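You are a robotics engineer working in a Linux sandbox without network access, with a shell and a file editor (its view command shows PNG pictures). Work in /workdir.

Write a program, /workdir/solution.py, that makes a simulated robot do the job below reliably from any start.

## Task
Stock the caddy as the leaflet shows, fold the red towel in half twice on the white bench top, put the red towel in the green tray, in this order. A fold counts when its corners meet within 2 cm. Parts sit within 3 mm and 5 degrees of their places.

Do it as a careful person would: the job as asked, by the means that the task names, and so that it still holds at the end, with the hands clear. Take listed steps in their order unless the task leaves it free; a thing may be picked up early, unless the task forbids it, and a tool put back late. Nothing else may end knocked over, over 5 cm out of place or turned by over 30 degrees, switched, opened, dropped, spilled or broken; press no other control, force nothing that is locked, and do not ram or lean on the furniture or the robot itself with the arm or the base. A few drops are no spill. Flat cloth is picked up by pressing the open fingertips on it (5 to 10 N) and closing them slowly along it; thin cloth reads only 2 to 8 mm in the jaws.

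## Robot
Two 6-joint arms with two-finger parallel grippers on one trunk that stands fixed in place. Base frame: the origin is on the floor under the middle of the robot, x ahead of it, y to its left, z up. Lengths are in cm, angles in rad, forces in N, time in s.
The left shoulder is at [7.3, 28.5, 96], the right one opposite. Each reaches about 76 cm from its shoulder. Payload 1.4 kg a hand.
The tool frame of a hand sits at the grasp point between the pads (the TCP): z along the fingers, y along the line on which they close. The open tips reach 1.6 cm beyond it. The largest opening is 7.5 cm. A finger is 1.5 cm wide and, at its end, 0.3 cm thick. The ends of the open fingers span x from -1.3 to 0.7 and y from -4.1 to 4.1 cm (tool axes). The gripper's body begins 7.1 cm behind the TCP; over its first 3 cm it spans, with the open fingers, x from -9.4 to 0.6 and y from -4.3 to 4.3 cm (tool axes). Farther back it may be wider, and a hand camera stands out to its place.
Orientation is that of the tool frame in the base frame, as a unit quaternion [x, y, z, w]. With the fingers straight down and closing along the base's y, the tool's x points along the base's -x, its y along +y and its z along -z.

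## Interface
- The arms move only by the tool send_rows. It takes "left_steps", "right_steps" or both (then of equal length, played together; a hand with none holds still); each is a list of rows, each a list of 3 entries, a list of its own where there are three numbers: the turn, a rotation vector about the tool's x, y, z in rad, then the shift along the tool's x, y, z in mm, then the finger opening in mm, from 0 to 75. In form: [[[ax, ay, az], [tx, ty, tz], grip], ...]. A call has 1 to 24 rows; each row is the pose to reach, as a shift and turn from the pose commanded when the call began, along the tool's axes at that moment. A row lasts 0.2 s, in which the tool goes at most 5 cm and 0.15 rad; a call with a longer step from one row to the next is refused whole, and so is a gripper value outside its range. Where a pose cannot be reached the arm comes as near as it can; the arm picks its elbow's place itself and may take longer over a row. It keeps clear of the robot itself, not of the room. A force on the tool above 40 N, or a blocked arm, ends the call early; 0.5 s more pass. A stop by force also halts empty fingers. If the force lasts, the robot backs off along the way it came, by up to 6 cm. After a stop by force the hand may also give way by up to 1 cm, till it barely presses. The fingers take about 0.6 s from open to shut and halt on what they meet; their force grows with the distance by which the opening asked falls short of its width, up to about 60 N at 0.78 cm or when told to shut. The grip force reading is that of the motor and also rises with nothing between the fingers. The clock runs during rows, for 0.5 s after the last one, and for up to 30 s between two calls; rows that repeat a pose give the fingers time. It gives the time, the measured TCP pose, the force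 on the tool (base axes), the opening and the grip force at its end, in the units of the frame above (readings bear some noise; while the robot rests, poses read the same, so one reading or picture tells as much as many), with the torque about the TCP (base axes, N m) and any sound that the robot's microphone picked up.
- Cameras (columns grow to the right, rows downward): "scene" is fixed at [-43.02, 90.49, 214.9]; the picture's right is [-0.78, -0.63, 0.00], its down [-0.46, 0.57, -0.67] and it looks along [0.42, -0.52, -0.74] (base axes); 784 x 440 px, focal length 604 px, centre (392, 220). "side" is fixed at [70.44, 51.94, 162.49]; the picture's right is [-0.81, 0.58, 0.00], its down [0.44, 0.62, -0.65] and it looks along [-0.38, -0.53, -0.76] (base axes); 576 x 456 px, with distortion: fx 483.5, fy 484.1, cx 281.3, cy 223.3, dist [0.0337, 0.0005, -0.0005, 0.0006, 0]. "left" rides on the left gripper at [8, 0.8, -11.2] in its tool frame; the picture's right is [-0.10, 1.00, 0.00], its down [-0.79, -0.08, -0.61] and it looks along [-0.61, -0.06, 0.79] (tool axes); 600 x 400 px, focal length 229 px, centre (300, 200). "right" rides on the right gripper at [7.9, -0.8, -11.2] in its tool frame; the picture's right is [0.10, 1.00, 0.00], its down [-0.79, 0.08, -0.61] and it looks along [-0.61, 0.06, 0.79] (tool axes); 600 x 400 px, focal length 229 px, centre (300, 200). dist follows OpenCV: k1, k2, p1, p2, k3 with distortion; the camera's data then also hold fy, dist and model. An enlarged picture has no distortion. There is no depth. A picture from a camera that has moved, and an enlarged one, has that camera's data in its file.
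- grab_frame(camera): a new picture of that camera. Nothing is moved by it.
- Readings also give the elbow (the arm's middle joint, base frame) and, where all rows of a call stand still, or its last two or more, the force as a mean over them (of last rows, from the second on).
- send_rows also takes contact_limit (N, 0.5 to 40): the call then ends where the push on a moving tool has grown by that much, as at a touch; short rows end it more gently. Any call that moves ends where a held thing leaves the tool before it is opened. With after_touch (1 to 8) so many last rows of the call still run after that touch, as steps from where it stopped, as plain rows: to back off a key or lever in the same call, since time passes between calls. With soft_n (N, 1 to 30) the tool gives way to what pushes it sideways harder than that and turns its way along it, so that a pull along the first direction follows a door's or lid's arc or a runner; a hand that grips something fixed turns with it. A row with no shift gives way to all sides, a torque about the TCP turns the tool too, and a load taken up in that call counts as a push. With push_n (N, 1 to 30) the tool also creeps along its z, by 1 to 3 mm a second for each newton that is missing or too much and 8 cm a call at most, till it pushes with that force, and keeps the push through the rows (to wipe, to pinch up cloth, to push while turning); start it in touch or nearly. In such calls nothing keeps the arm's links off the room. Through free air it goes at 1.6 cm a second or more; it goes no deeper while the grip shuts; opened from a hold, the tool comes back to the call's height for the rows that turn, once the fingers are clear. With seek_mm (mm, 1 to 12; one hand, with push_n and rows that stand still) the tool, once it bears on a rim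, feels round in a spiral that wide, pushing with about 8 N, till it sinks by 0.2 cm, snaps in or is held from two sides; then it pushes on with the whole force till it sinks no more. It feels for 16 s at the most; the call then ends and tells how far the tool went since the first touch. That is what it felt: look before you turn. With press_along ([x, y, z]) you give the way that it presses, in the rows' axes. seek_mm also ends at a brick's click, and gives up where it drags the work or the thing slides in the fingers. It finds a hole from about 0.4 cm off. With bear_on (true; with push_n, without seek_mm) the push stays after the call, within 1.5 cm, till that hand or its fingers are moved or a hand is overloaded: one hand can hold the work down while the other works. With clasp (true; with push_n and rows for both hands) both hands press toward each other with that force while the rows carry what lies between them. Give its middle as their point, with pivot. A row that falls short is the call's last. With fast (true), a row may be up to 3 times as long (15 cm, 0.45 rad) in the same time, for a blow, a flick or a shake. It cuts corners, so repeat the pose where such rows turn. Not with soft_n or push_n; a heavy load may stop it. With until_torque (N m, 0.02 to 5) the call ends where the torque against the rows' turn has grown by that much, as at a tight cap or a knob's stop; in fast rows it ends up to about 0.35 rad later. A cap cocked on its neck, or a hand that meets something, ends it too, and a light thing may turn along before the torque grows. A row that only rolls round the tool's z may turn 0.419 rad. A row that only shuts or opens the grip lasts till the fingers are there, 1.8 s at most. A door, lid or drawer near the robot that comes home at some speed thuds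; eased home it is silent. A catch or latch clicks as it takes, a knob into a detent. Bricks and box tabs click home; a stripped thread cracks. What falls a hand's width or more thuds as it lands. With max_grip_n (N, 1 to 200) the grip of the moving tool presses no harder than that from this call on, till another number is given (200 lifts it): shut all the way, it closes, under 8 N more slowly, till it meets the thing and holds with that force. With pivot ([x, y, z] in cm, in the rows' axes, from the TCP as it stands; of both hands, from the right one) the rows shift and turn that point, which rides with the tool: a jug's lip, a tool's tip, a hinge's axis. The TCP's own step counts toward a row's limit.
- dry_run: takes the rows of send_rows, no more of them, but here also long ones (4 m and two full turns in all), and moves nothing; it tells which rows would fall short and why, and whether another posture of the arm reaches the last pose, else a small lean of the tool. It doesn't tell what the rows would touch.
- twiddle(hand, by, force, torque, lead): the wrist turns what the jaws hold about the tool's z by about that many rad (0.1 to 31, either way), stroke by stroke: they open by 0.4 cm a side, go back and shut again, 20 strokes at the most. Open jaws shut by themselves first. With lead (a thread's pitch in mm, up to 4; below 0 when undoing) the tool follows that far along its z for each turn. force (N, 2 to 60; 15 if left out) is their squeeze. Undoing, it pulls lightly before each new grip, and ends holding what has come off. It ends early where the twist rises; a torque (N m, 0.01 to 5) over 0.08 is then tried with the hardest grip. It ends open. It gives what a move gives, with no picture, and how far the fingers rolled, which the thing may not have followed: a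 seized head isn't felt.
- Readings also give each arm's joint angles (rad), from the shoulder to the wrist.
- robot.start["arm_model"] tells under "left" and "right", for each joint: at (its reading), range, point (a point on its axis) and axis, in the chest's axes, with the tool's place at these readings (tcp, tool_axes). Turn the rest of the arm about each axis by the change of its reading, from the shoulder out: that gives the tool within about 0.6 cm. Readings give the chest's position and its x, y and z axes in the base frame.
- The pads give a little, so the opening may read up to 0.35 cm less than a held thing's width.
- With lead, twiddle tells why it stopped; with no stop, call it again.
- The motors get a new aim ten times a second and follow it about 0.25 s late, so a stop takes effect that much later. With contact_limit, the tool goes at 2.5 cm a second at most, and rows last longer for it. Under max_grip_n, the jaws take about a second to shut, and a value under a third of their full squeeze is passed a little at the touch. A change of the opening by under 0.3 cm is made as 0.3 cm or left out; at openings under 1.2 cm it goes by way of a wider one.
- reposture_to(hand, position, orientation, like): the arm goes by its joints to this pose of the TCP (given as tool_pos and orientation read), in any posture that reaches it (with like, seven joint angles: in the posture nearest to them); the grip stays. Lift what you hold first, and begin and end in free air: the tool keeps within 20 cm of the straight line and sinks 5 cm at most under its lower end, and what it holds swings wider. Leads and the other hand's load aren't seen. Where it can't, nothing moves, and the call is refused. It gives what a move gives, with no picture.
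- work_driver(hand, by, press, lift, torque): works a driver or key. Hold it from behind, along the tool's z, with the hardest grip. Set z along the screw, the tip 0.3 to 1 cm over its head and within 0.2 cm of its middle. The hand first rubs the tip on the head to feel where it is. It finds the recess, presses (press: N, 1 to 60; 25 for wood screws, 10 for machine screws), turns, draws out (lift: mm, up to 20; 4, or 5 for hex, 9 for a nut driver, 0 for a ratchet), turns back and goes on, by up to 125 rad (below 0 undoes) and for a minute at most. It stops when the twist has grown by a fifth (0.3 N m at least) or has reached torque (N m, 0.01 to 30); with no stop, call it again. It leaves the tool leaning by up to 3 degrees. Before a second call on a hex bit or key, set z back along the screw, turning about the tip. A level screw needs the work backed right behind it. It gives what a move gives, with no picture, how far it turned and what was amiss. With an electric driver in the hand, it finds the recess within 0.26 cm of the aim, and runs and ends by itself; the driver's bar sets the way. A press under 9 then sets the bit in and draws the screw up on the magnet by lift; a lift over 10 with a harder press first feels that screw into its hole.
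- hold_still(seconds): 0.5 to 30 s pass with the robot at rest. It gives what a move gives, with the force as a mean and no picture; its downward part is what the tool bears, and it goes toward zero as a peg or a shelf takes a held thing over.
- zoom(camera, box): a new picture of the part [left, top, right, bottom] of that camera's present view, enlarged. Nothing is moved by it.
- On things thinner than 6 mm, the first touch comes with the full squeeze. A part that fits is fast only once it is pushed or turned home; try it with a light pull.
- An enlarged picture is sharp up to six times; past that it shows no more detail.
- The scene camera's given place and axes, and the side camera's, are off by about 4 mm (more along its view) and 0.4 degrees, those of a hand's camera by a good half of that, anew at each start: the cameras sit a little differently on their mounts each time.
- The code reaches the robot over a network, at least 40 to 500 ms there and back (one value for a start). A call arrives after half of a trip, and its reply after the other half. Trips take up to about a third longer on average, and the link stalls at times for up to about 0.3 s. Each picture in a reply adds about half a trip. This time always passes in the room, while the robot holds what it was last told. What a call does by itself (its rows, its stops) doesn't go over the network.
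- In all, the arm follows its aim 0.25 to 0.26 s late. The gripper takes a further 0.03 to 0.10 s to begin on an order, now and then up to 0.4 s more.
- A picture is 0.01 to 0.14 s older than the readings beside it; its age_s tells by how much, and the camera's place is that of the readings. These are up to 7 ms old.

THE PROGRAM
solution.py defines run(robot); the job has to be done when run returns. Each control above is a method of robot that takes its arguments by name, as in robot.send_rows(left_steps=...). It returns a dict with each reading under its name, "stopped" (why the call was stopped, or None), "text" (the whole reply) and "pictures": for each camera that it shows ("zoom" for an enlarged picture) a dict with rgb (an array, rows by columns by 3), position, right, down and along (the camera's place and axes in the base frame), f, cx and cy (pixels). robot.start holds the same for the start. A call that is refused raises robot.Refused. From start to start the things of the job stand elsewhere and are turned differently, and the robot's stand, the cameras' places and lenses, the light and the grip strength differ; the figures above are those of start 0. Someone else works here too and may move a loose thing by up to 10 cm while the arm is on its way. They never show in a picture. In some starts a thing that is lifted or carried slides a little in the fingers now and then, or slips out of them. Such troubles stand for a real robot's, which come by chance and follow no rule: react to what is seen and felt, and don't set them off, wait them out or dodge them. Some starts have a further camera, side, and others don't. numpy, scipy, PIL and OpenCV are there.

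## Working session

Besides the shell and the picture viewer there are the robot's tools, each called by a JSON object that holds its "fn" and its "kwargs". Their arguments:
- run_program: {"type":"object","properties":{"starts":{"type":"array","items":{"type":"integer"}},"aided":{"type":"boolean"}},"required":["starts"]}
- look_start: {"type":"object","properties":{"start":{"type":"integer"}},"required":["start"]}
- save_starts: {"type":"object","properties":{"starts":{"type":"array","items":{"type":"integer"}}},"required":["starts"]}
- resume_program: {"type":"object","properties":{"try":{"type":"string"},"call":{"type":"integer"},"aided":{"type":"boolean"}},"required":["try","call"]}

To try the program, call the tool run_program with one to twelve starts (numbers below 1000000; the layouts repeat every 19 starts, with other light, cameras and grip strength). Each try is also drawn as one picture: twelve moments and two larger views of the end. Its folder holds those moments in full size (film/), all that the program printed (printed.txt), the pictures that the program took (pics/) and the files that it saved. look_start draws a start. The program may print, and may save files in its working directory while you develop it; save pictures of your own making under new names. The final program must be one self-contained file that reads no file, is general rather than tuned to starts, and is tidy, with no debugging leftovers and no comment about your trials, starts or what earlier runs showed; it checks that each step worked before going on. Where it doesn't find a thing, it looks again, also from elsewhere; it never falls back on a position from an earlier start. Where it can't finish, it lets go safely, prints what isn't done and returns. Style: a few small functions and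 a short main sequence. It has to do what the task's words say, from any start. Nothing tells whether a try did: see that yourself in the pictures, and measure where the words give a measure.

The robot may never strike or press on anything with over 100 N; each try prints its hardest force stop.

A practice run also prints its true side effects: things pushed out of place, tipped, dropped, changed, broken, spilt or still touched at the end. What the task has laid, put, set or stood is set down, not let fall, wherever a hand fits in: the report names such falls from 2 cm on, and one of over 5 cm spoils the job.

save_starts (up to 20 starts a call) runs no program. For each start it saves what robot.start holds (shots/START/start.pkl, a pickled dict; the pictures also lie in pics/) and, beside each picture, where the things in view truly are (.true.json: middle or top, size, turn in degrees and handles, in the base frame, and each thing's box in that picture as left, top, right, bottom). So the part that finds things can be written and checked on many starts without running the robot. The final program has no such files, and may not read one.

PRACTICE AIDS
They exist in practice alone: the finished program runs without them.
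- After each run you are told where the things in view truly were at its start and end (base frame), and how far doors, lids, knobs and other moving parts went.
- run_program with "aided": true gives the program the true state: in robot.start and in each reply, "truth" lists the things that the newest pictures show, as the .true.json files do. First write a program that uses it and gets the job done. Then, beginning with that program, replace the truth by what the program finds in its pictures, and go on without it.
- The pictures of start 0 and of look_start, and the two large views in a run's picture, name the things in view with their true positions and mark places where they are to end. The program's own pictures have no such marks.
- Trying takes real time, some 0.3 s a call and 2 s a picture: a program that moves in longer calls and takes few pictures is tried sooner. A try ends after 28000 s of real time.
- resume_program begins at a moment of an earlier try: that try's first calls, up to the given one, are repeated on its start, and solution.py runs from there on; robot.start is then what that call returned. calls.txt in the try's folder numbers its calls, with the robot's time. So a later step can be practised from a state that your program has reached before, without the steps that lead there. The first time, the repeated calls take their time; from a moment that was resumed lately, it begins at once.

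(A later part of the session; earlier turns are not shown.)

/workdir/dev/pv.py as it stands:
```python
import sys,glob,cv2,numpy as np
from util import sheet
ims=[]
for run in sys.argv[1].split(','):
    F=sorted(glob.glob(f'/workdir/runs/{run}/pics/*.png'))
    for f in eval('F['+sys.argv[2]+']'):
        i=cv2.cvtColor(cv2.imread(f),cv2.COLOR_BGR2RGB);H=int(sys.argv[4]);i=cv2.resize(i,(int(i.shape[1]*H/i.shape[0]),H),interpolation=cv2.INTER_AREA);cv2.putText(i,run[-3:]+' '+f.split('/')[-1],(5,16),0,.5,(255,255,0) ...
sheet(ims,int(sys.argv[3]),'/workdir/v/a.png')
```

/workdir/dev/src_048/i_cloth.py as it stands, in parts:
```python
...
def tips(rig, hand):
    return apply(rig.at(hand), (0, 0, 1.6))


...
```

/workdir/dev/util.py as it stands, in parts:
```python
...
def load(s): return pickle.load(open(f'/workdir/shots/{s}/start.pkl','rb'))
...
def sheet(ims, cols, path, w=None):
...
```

View /workdir/v/a264.png

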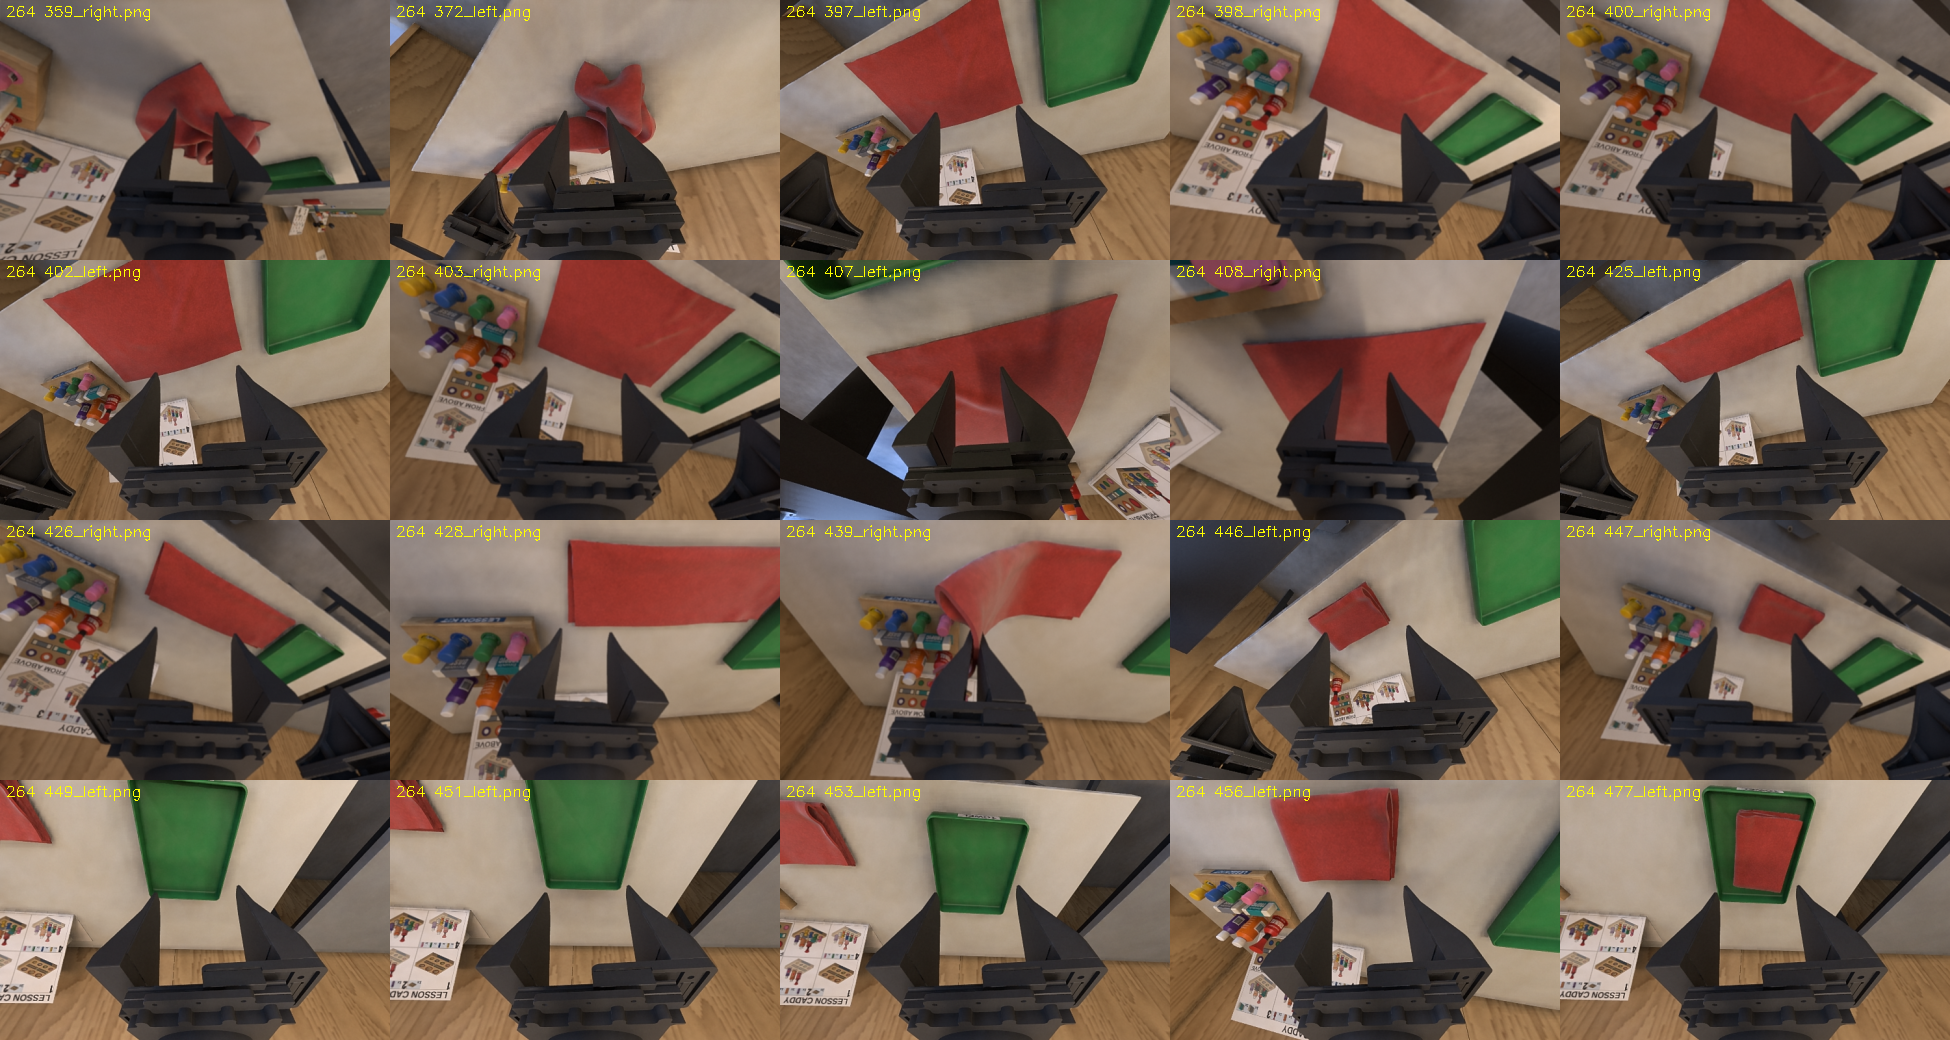

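View /workdir/v/a265.png

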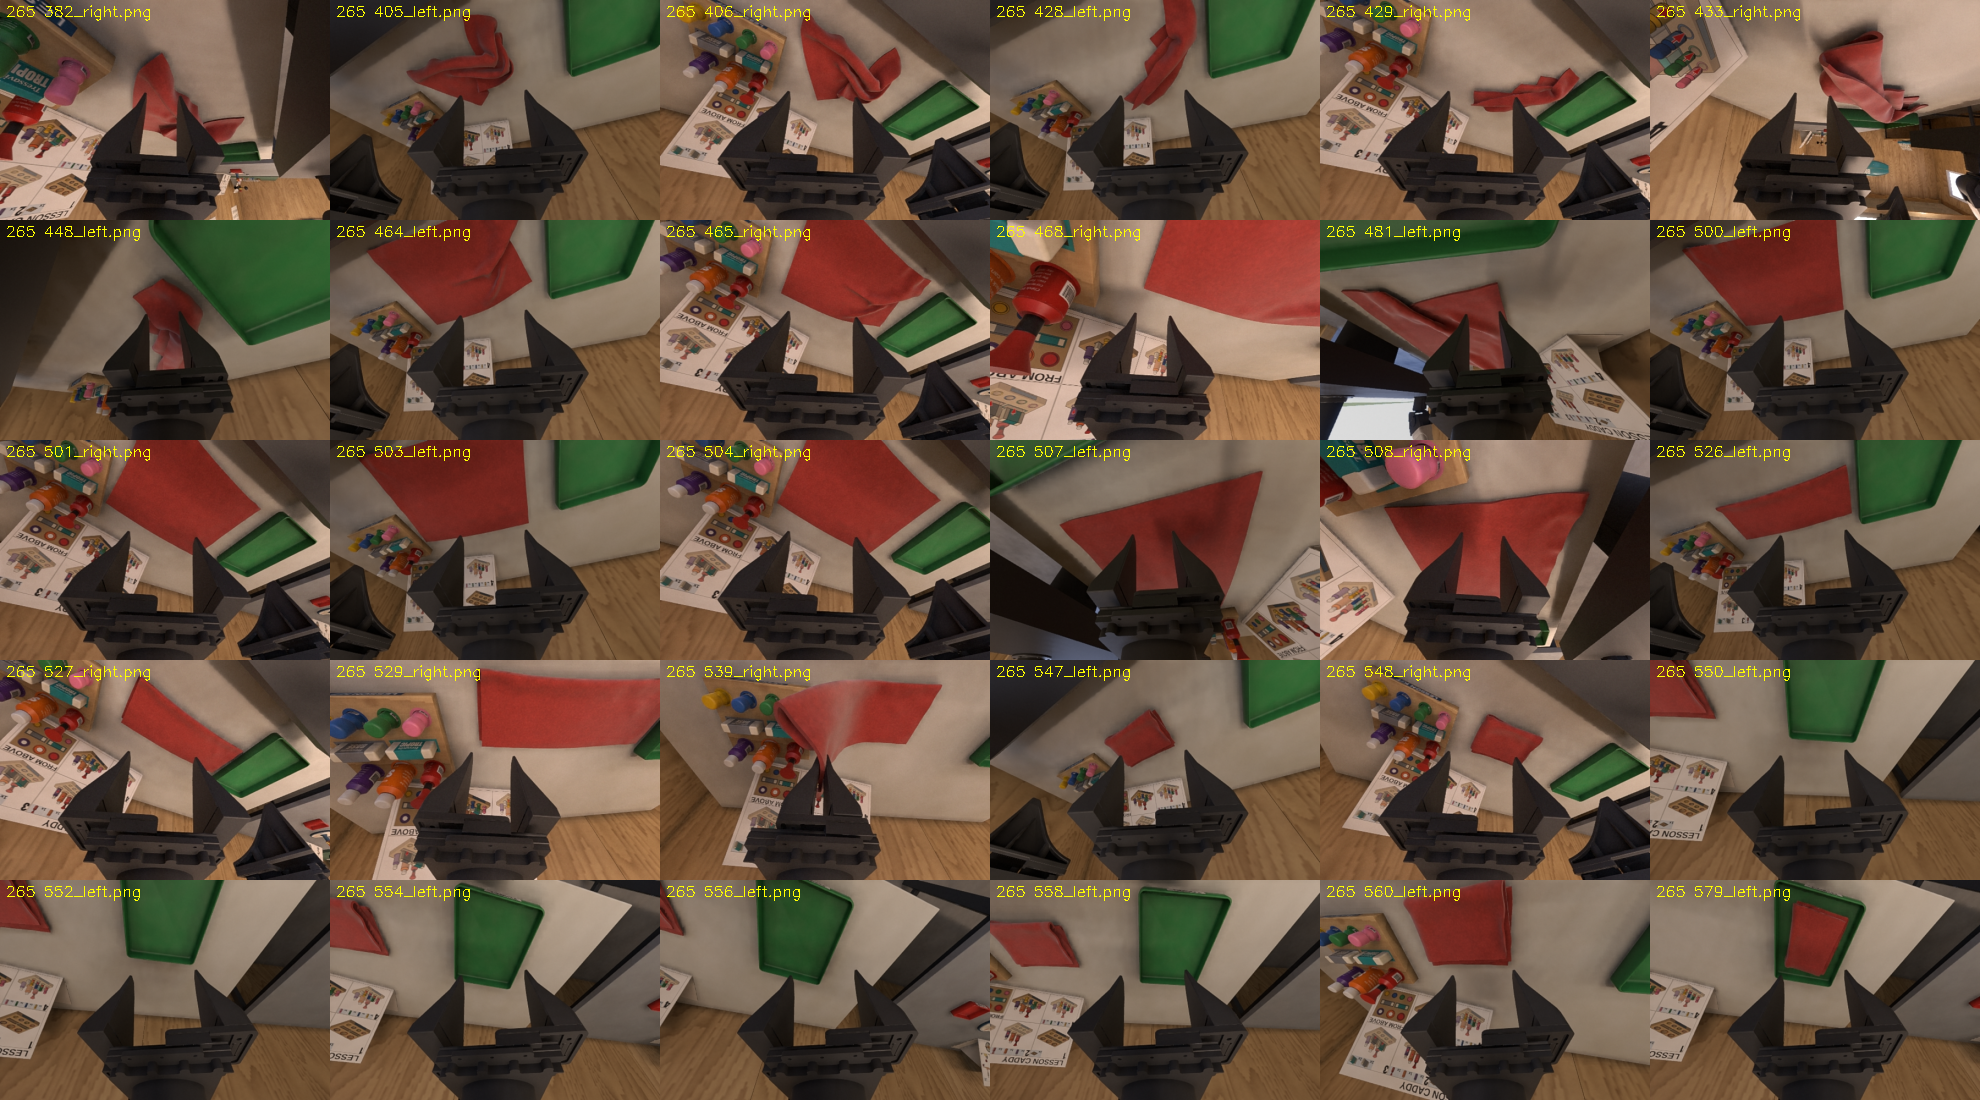

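```bash
cd /workdir; awk '/> fold_strip/{f=1} f{print} /F2/{f=0}' runs/030_start222/log.txt | sed -E 's/^\[[^]]*\] //' | cut -c1-200; cat > dev/q69.py <<'E'
import glob,re,numpy as np
np.set_printoptions(precision=1,suppress=True,linewidth=190,floatmode='fixed',sign=' ')
def nums(s): return [float(x) for x in re.findall(r'-?\d+\.?\d*',s)]
R=[]
for d in sorted(glob.glob('runs/029_*')+glob.glob('runs/030_*')):
    L=[re.sub(r'^\[[^]]*\] ','',l.rstrip()) for l in open(d+'/log.txt')]
    I=[i for i,l in enumerate(L) if l.startswith('> fold_strip')];J=[i for i,l in enumerate(L) if l.startswith('F2')]
    if not J: continue
    S=L[I[-1]:J[-1]]
    def st(l): return np.array(nums(l.split(' w ')[1])[2:14]).reshape(4,3),np.array(nums(l.split('tips')[1])[-3:]),nums(l.split(' w ')[1])[1]
    car=[st(l) for l in S if l.startswith('  carried')];nip=st([l for l in S if l.startswith('  nipped')][0]);E=np.array(nums(S[-1].split(' w ')[1])[2:14]).reshape(4,3)
    n=nums([l for l in S if l.startswith('  nip ')][0])
    (C1,T1,w),(C2,T2,_),(C3,T3,_)=car[-3:]
    r=[n[-1],w*10,E[2,1]-E[0,1],T3[1]-C1[:2,1].mean(),E[:2,1].mean()-C1[:2,1].mean(),E[2:,1].mean()-T3[1],C3[2:,1].mean()-T3[1],C1[2:,2].mean()-T1[2],T3[2]-74,T3[0]]
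    R.append(r);print(d[5:8],d[-3:],np.array(r))
print('nipaim w10 c2-c0 tips-bottom bottommove top-tips(final) top-tips(held) hang tipz x')
R=np.array(R);k=12
for X in (R[:k],R[k:]): print(X.mean(0),np.array2string(X.std(0),precision=2))
Z=np.r_[R[:k]-R[:k].mean(0),R[k:]-R[k:].mean(0)];print(np.array2string(np.corrcoef(Z.T)[2],precision=2))
E
python3 dev/q69.py
```

```text
> fold_strip
  nip [ 37.72 -11.55] [0.08 1.  ] rel [-6.98  0.01]
  press right 1.3/-0 | 0.5/1 | 0.3/4 | 0.2/6 | 0.1/9
  nipped w 7.46 0.86 44.4 29.7 74.3 | 45.2 29.8 75.3 | 44.5 -10.8 76.8 | 43.4 -11.7 74.3 0.5 77.4 tips [38.1 -8.1 74.3]
  carried w 7.46 0.73 43.8 8.4 74.3 | 44.5 8.5 75.3 | 44.5 -15.4 98.8 | 42.9 -19.6 96.8 0.33 99.2 tips [ 37.8 -16.3  96.1]
  carried w 7.46 0.73 43.8 8.4 74.3 | 44.5 8.5 75.3 | 43.0 5.4 80.4 | 41.9 0.9 79.1 0.27 80.6 tips [36.7  4.1 77.5]
  carried w 7.46 0.73 43.7 9.0 74.3 | 44.5 9.1 75.3 | 43.0 7.2 80.1 | 41.9 2.8 78.6 0.26 80.1 tips [36.7  6.1 76.7]
<fold_strip w 7.46 3.22 43.8 9.0 74.3 | 44.5 9.1 75.1 | 43.3 10.1 75.4 | 43.2 8.7 76.0 0.27 78.1 tips [37.4 12.5 96.4]
F2 1.6 (0.1 -0.2 0.3) (0.8 -0.1 1.1) (-0.4 0.9 1.4) (-0.5 -0.5 2.0) dT [-0.9   0.35]
029 191 [ 0.4  6.1  0.5 -1.9  1.2  2.9 -3.4  1.1  2.5 37.9]
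029 192 [ 0.2  7.4  1.0 -2.1  1.1  3.4 -4.8  0.9  2.8 45.1]
029 193 [ 0.1  7.3  0.6 -1.8  0.5  2.5 -1.9  0.5  2.4 37.6]
029 194 [-0.3  6.4  0.7 -1.9  0.9  2.9 -1.3  1.0  2.7 37.4]
029 196 [ 0.1  6.2  0.7 -1.9  0.8  2.8 -2.4  0.8  2.4 37.4]
029 197 [ 0.0  6.2  0.8 -1.9  1.1  3.0 -1.9  0.8  2.7 36.8]
029 198 [-0.4  6.0  0.4 -2.6  0.6  3.0 -1.2  0.3  2.7 37.5]
029 201 [-0.4  5.4  0.9 -2.4  0.6  3.2 -1.6  0.8  2.4 37.3]
029 202 [ 0.1  6.2  0.8 -1.8  0.9  2.7 -2.8  1.2  2.5 39.1]
029 204 [-0.0  6.1  0.8 -1.9  1.0  3.0 -2.5  0.8  2.7 39.8]
029 205 [-0.3  6.1  1.1 -1.9  0.8  3.1 -1.6  0.6  2.6 40.2]
029 207 [-0.1  5.9  0.6 -2.0  0.7  2.8 -1.7  1.0  2.7 37.8]
030 209 [-0.1  5.3  0.2 -2.4  0.9  3.0 -0.6  0.8  2.6 37.1]
030 210 [ 0.4  6.2 -0.1 -2.6  1.0  3.0 -3.2  1.0  2.7 38.2]
030 211 [-0.1  6.5  0.4 -2.9  0.9  3.5 -3.6  1.5  2.6 44.8]
030 214 [-0.2  6.1  0.2 -3.0  0.7  3.2 -1.9  0.6  2.5 36.9]
030 216 [-0.2  6.2 -0.5 -3.0  0.8  2.9 -2.0  0.8  2.6 37.3]
030 218 [ 0.0  7.1  0.8 -2.8  0.2  3.1 -3.2  0.9  2.7 40.3]
030 219 [ 0.1  7.0  0.8 -2.0  0.7  3.0 -1.2  0.5  2.7 36.9]
030 222 [ 0.0  7.3  1.1 -2.3  0.6  3.3 -1.1  1.7  2.7 36.7]
030 224 [-0.2  6.4  0.3 -2.8  0.5  3.0 -0.7  0.5  2.6 39.9]
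030 225 [ 0.1  6.2  0.1 -2.7  0.8  2.9 -2.0  0.8  2.6 36.8]
030 227 [ 0.0  6.9  0.1 -2.7  0.3  2.5 -2.2  0.4  2.7 37.0]
nipaim w10 c2-c0 tips-bottom bottommove top-tips(final) top-tips(held) hang tipz x
[-0.0  6.3  0.7 -2.0  0.8  2.9 -2.3  0.8  2.6 38.7] [ 0.24  0.53  0.19  0.24  0.22  0.24  0.98  0.25  0.14  2.19]
[-0.0  6.5  0.3 -2.7  0.7  3.0 -2.0  0.9  2.6 38.4] [ 0.16  0.55  0.43  0.29  0.24  0.24  0.99  0.38  0.06  2.37]
[ 0.01  0.44  1.00  0.45 -0.20  0.45  0.01  0.34  0.19  0.25]
```

```bash
cd /workdir/dev; cat > q70.py <<'E'
import glob,cv2,numpy as np
from util import sheet
ims=[]
for s in (260,261,265,268,270,264,259,263,266,267,269,262):
    F=sorted(glob.glob(f'/workdir/runs/048_start{s}/pics/*_left.png'));i=cv2.cvtColor(cv2.imread(F[-2]),cv2.COLOR_BGR2RGB).astype(float)
    m=(i[...,0]>1.7*i[...,1])&(i[...,0]>60);m[200:]=0;m[:,:200]=0;y,x=np.nonzero(m);x1=x.max()
    c=i[0:175,x1-75:x1+20];c=np.clip(c/np.percentile(c[...,0],97)*235,0,255).astype(np.uint8);c=cv2.resize(c,None,fx=3.3,fy=3.3,interpolation=cv2.INTER_CUBIC);cv2.putText(c,str(s),(5,20),0,.7,(255,255,0),2);ims.append(c)
sheet(ims,6,'/workdir/v/a.png')
E
python3 q70.py
```

```text
(no output)
```

View /workdir/v/a.png

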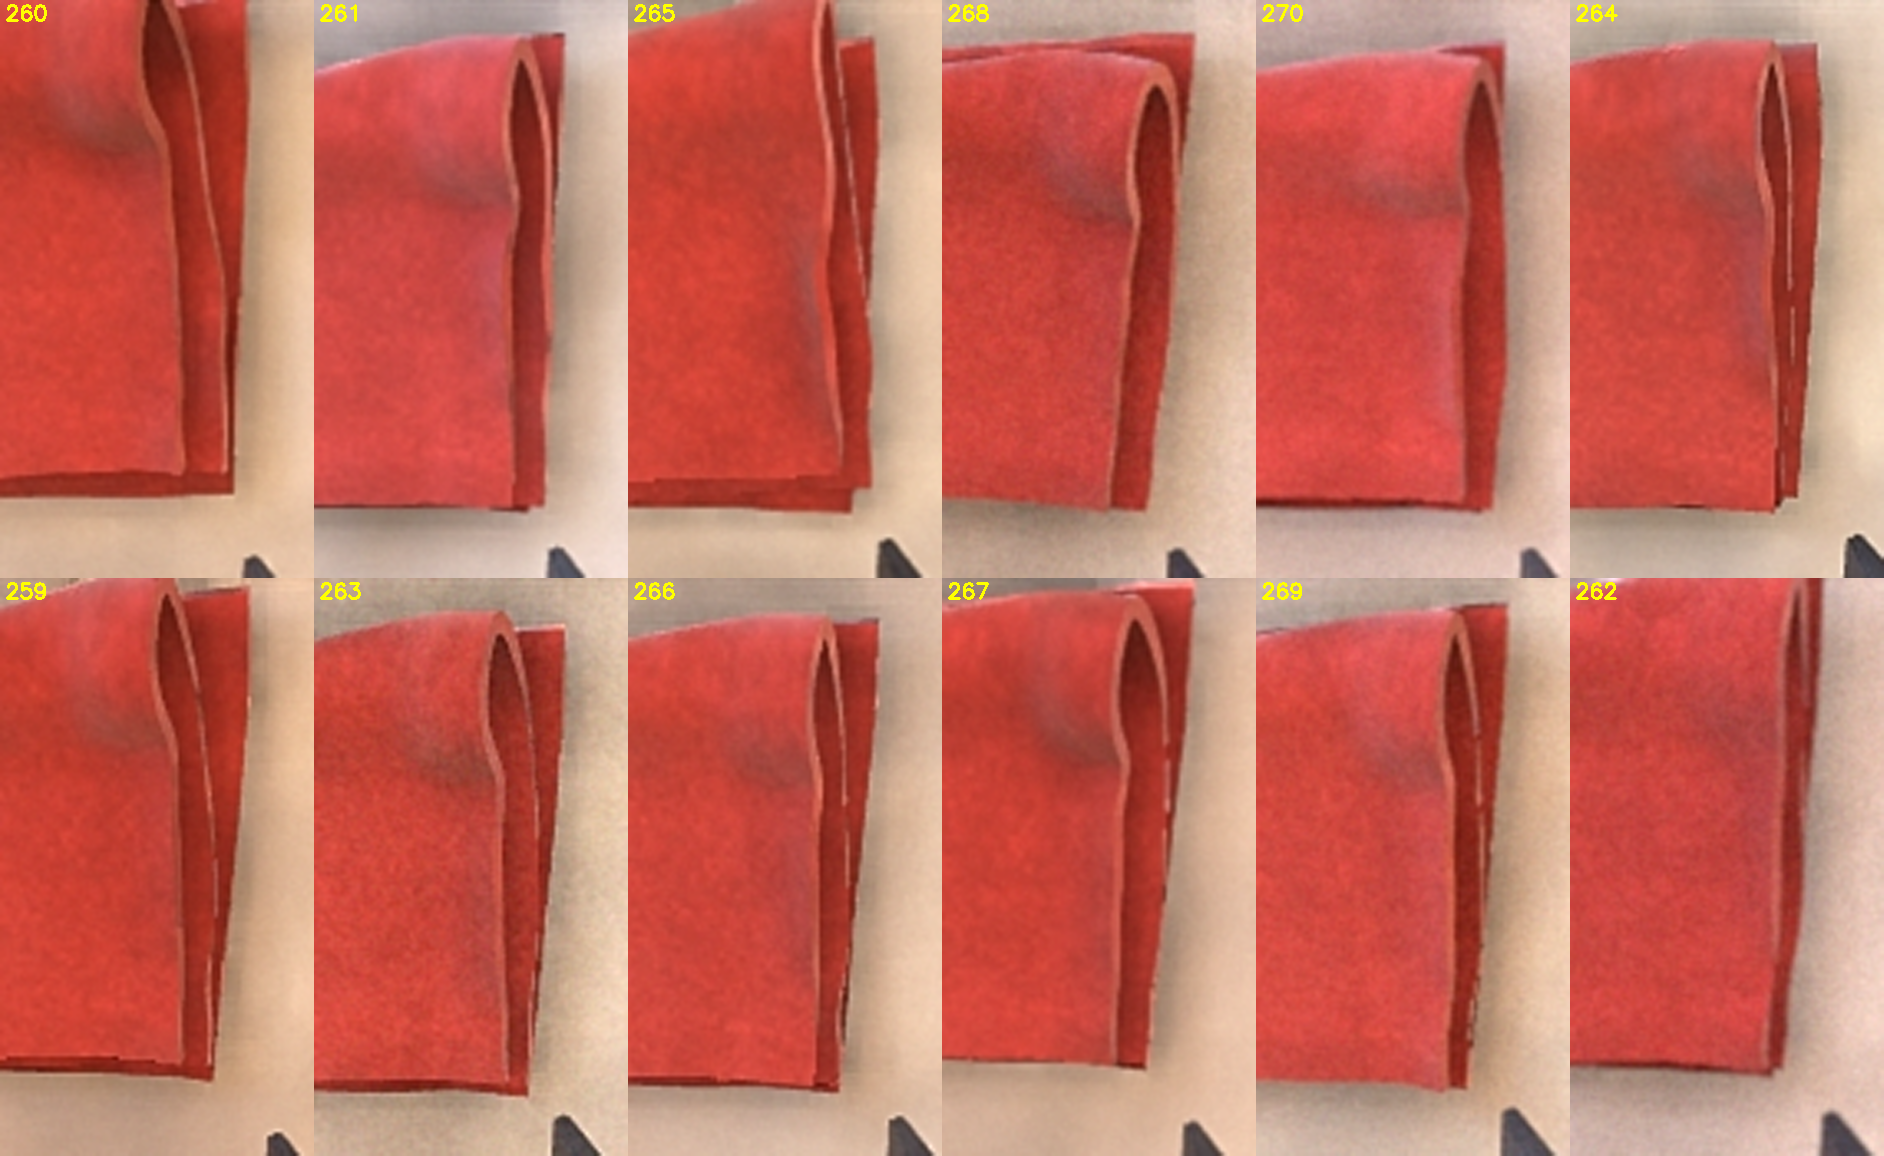

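```bash
cd /workdir/dev; grep -l "cal239\|strips.pkl" *.py; for f in $(grep -l "cal239\|strips.pkl" *.py | head -4); do echo "== $f"; cut -c1-260 $f | head -32; done; sed -n '/def end_length/,/def near_corners/p' ../src/h_patch.py; nproc; python3 pv.py 048_start260 "-16:-4" 4 330
```

```text
q60.py
q66.py
x8.py
== q60.py
from vw import *
import re
from multiprocessing import Pool
def one(d):
    out=[]
    try: V=views(d.split('/')[-1])
    except Exception: return out
    i=0
    while i<len(V)-1:
        e=V[i]
        if e['tag']=='after fold_open' and V[i+1]['tag']==e['tag'] and (i==0 or V[i-1]['tag']!=e['tag']):
            t=[t for t in (e['truth'] or [])+(V[i+1]['truth'] or []) if t['name']=='red towel']
            if t:
                C=np.array(t[0]['own_corners'])
                try:
                    P=Patch([mkview(e),mkview(V[i+1])],'towel',0.5,C.mean(0)[:2]-(7,0))
                    L=sorted(range(4),key=lambda k:-C[k,1]);l=sorted(L[:2],key=lambda k:C[k,2]);r=sorted(L[2:],key=lambda k:C[k,2])
                    out.append((d[-12:],P.outline,P.size,P.area,P.yaw,C[l[1],:2]-C[l[0],:2],C[r[1],:2]-C[r[0],:2],[P.end_length(h) for h in SIDE],C))
                except Failed: pass
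        i+=1
    return out
if __name__=='__main__':
    D=sorted(sum([glob.glob(f'/workdir/runs/{r}_*') for r in sys.argv[1].split(',')],[]))
    R=sum(Pool(4).map(one,D),[]);pickle.dump(R,open('strips.pkl','wb'))
    for n,o,s,a,y,fl,fr,el,C in R: print(n,'size %.1f %.1f'%tuple(s),'a %.0f'%a,'L F %.1f %.1f w %.1f'%(*fl,el[0]),'| R F %.1f %.1f w %.1f'%(*fr,el[1]))
== q66.py
from lib import *
def widths(o,yaw,d):
    a=ray(yaw)*np.sign(yaw);s=o@a;t=o@[a[1],-a[0]]
    return [np.ptp(t[s>s.max()-d]),np.ptp(t[s<s.min()+d]),np.ptp(t[abs(s-(s.max()+s.min())/2)<d/2])]
if __name__=='__main__':
  for n,o,s,a,y,fl,fr,el,C in pickle.load(open('strips.pkl','rb')): print(n[-3:],'%.1f %.1f %.1f %.1f'%(*fl,*fr),'|','%.1f %.1f %.1f'%tuple(widths(o,y,4)),'L %.1f'%s[1])
  for d in sorted(glob.glob('/workdir/runs/032_*')):
    F=sorted(glob.glob(d+'/pics/*.png'));out=[]
    for a,b in zip(F[-16:],F[-15:]):
        if a.endswith('left.png') and b.endswith('right.png') and int(b.split('/')[-1][:3])-int(a.split('/')[-1][:3])==1:
            for f,h in ((a,'left'),(b,'right')):
                c=json.load(open(f[:-3]+'json'));c['rgb']=np.array(Image.open(f).convert('RGB'));v=View(h,c,camT(c),None)
                try:
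                    P=Patch([v],'towel',0.5,(38,5))
                    if P.size[1]>35 and P.size[0]<20: out.append('%s %.1f %.1f %.1f'%(v.camera,*np.array(widths(P.outline,P.yaw,4))*42.2/P.size[1]))
                except Failed: pass
    print(d[-3:],*out)
== x8.py
def run(robot):
    robot.start['pictures']={c:robot.grab_frame(camera=c)['pictures'][c] for c in ('scene','left','right')}
    rig=Rig(robot);s=239%19;f='/workdir/dev/cal239.pkl'
    try:
        if os.path.exists(f): rig.errors,rig.doubt,rig.whites,site=pickle.load(open(f,'rb'));S=Site.__new__(Site);S.__dict__.update(site);site=S
        else:
            rig.reset('caddy',[53.0,-35.5,0]);rig.tag='cal'
            for hand,other,V in (("right","left",[(0,22,99),(50,18,98),(15,40,98),(-35,25,99)]),("left","right",[(0,40,101),(-28,45,100),(-15,30,103)])):
                for k,(turn,tilt,z) in enumerate(V):
                    travel(rig,{hand:viewpoint(hand,rig.caddy()[:3,3],turn,tilt,z),other:parked(other)});rig.say('cal',hand,learn_from_caddy(rig,hand,POCKETS,1.0 if k else 1.7))
            site=None
        rig.off=rig.caddy()@inv(standing(np.add(TAB[s]['B'],[-8.5,-37.5]),0,77));rig.B=apply(rig.off,[*TAB[s]['B'],74])[:2];rig.trayc=rig.B+[-17,36];rig.var={};rig.extra=dict(off=rig.off)
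        if site is None:
            site=Site(rig);pickle.dump((rig.errors,rig.doubt,rig.whites,{k:v for k,v in site.__dict__.items() if k!='tray'}),open(f,'wb'))
        else: site.tray=find_tray(rig)
        site.folds=1;site.tried=np.array([[site.near,site.y+18],[site.near,site.y-18.]]);site.middle=np.array([38,4.])
        real=lies_halved
        def lh(cloth,slack):
            r=real(cloth,slack);rig.say('HALVED',r,cloth.size,cloth.end_widths());return r
        globals()['lies_halved']=lh
        def stop(*a): raise SystemExit
        t0=time.time();ns=next_step
        def nxt(site,cloth,misses):
            r=ns(site,cloth,misses)
            if r in (fold_open,fold_strip) or time.time()-t0>420: rig.say('NEXT',r is fold_open,r is fold_strip);raise ValueError
            return r
        globals()['next_step']=nxt
        fold_towel(rig,site)
    except Exception: rig.say(traceback.format_exc()[-200:])
    def end_length(self, hand):
        """The length of an open towel's side next to a hand."""
        return norm(self.corners(1)[hand] - self.corners(-1)[hand])

    def end_widths(self):
        """How wide its first and its last 4 cm are."""
        along, across = self.outline @ ray(self.yaw), self.outline @ ray(self.yaw + 90)
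        return np.ptp(across[along < along.min() + 4]), np.ptp(across[along > along.max() - 4])

    def near_corners(self):
2
```

View /workdir/v/a.png

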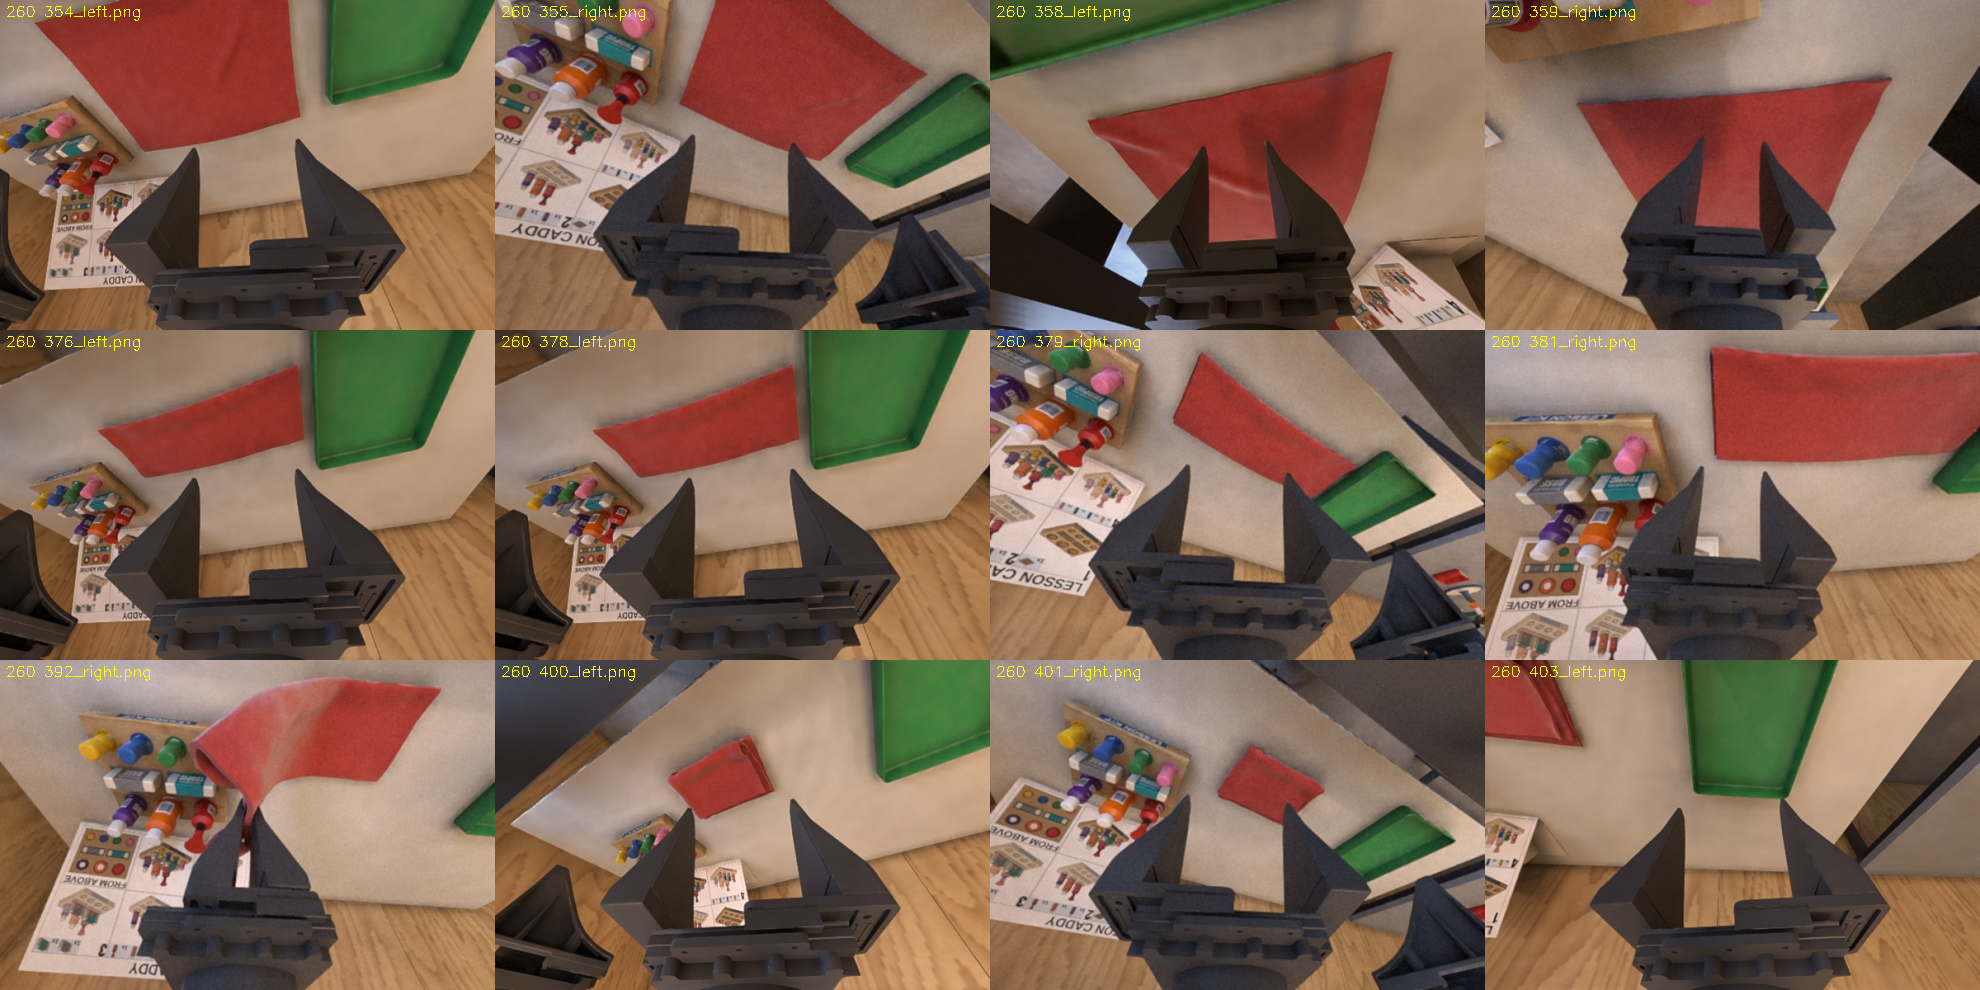

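```bash
cd /workdir/dev; cat > q71.py <<'E'
import glob,cv2,json,numpy as np,pickle
from util import sheet
SP={247:1.28,248:1.14,249:2.53,250:1.84,251:1.5,252:1.21,253:1.61,254:1.5,255:1.78,257:1.4,258:1.44,259:1.64,260:2.2,261:1.91,262:1.57,263:1.26,264:2.28,265:2.34,266:1.46,267:1.3,268:2.09,269:1.6,270:1.8}
def pair(d):
    F=sorted(glob.glob(d+'/pics/*.png'));out=None
    for a,b in zip(F,F[1:]):
        if a.endswith('left.png') and b.endswith('right.png'):
            A,B=[json.load(open(f[:-3]+'json')) for f in (a,b)]
            if A['position'][2]<97 and B['position'][2]<97 and abs(A['position'][1]-B['position'][1])<32: out=(a,b)
    return out
if __name__=='__main__':
  ims=[];P={}
  for s,v in SP.items():
    d=glob.glob(f'/workdir/runs/04[18]_start{s}')[0];p=pair(d);P[s]=p
    if not p: print(s,'none');continue
    for f in p:
        i=cv2.cvtColor(cv2.imread(f),cv2.COLOR_BGR2RGB)[30:290,90:540].astype(float);m=(i[...,0]>1.5*i[...,1]);i=np.clip(i/np.median(i[...,0][m])*175,0,255).astype(np.uint8)
        i=cv2.resize(i,None,fx=.55,fy=.55,interpolation=cv2.INTER_AREA);cv2.putText(i,f'{s} {v} {f.split("_")[-1][0]}',(3,13),0,.5,(0,255,255),1);ims.append(i)
  sheet(ims,8,'/workdir/v/a.png');pickle.dump(P,open('pairs.pkl','wb'))
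E
python3 q71.py
```

```text
247 none
248 none
249 none
250 none
251 none
252 none
253 none
254 none
255 none
257 none
258 none
259 none
260 none
261 none
262 none
263 none
264 none
265 none
266 none
267 none
268 none
269 none
270 none
Traceback (most recent call last):
  File "/workdir/dev/q71.py", line 19, in <module>
    sheet(ims,8,'/workdir/v/a.png');pickle.dump(P,open('pairs.pkl','wb'))
    ~~~~~^^^^^^^^^^^^^^^^^^^^^^^^^^
  File "/workdir/dev/util.py", line 6, in sheet
    H=max(i.shape[0] for i in ims); W=max(i.shape[1] for i in ims)
ValueError: max() iterable argument is empty
```

View /workdir/v/a.png

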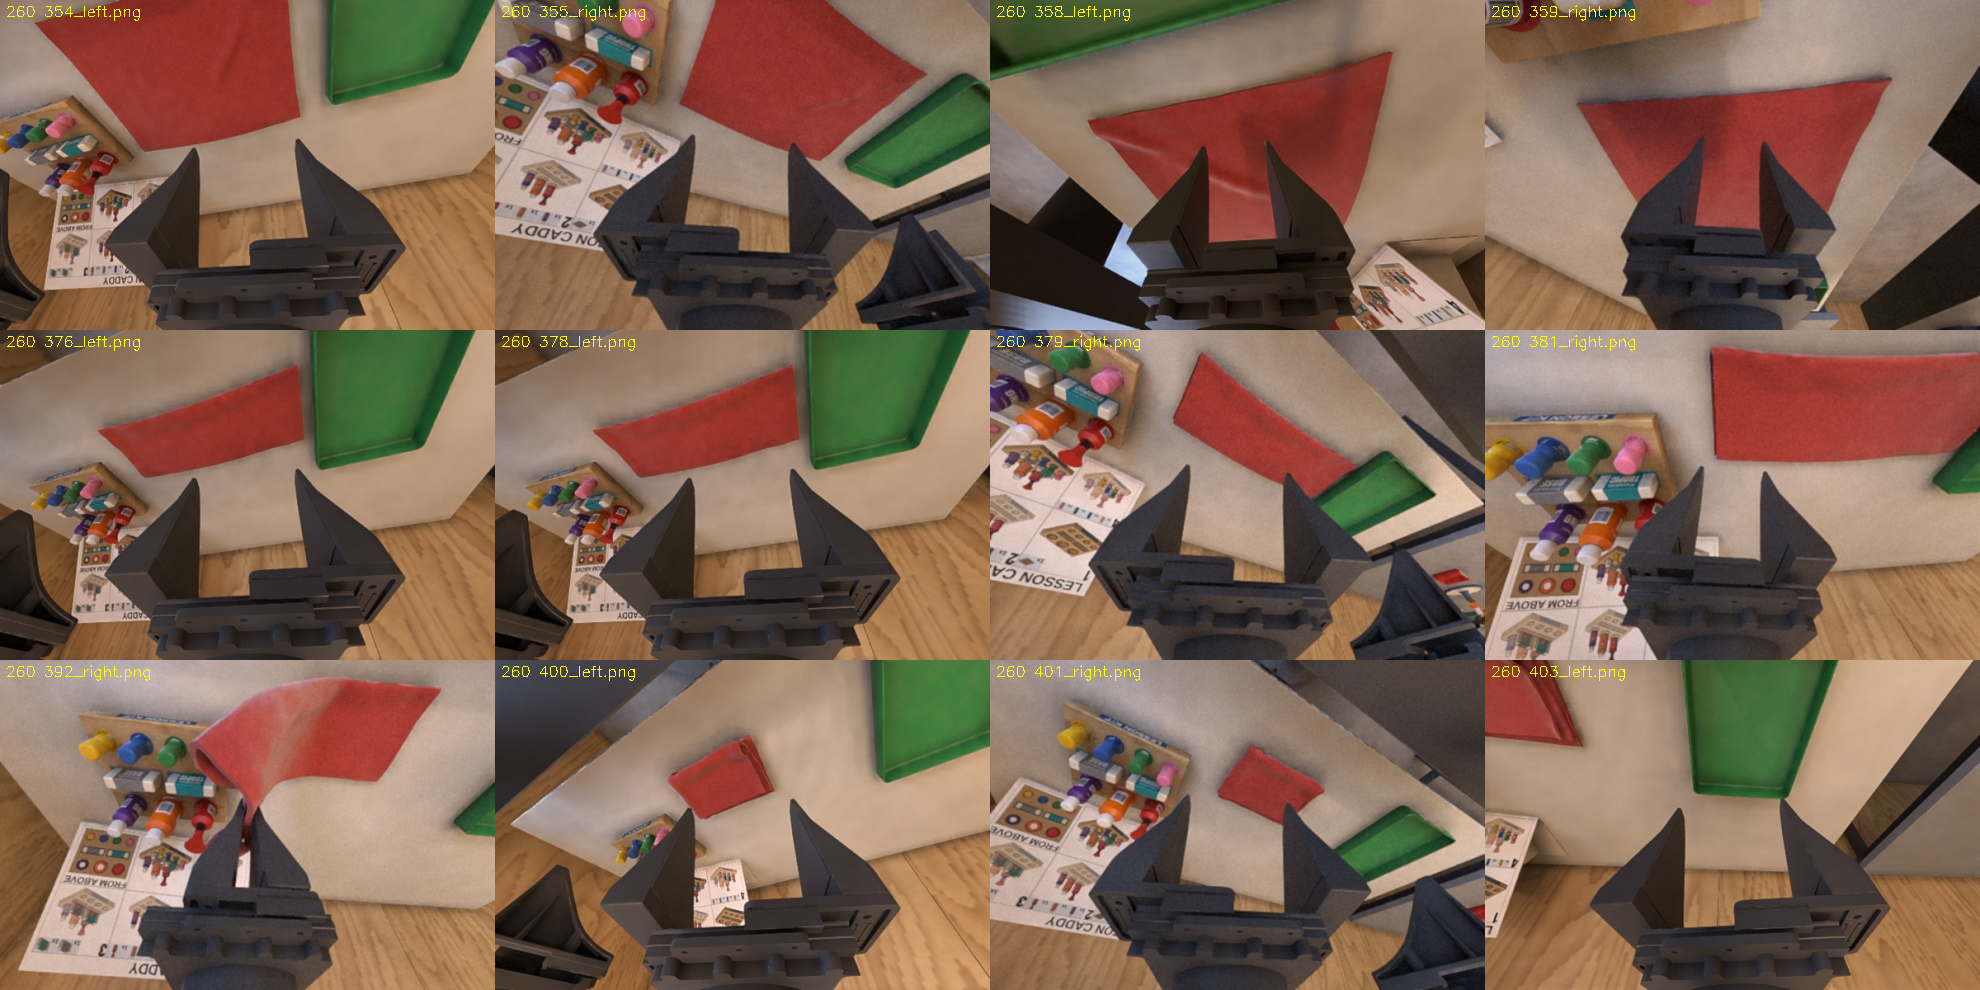

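```bash
cd /workdir/dev; cut -c1-400 ../runs/048_start260/pics/358_left.json | tr -d '\n ' | cut -c1-400; echo; sed -i "s/if A\['position'\]\[2\]<97 and .*: out=(a,b)/if A['position'][2]<101 and B['position'][2]<101 and A['position'][0]>25 and A['along'][1]>0.3 and B['along'][1]<-0.3: out=(a,b)/" q71.py; python3 q71.py
```

```text
{"position":[44.5,33.1,92.63],"right":[0.9708,-0.2238,0.0855],"down":[-0.2198,-0.6898,0.6899],"along":[-0.0954,-0.6886,-0.7188],"f":229.0,"cx":300.0,"cy":200.0,"age_s":0.124}

247 none
248 none
249 none
250 none
251 none
252 none
253 none
254 none
255 none
257 none
258 none
259 none
260 none
261 none
262 none
263 none
264 none
265 none
266 none
267 none
268 none
269 none
270 noneTraceback (most recent call last):
  File "/workdir/dev/q71.py", line 19, in <module>
    sheet(ims,8,'/workdir/v/a.png');pickle.dump(P,open('pairs.pkl','wb'))
    ~~~~~^^^^^^^^^^^^^^^^^^^^^^^^^^
  File "/workdir/dev/util.py", line 6, in sheet
    H=max(i.shape[0] for i in ims); W=max(i.shape[1] for i in ims)
ValueError: max() iterable argument is empty
```

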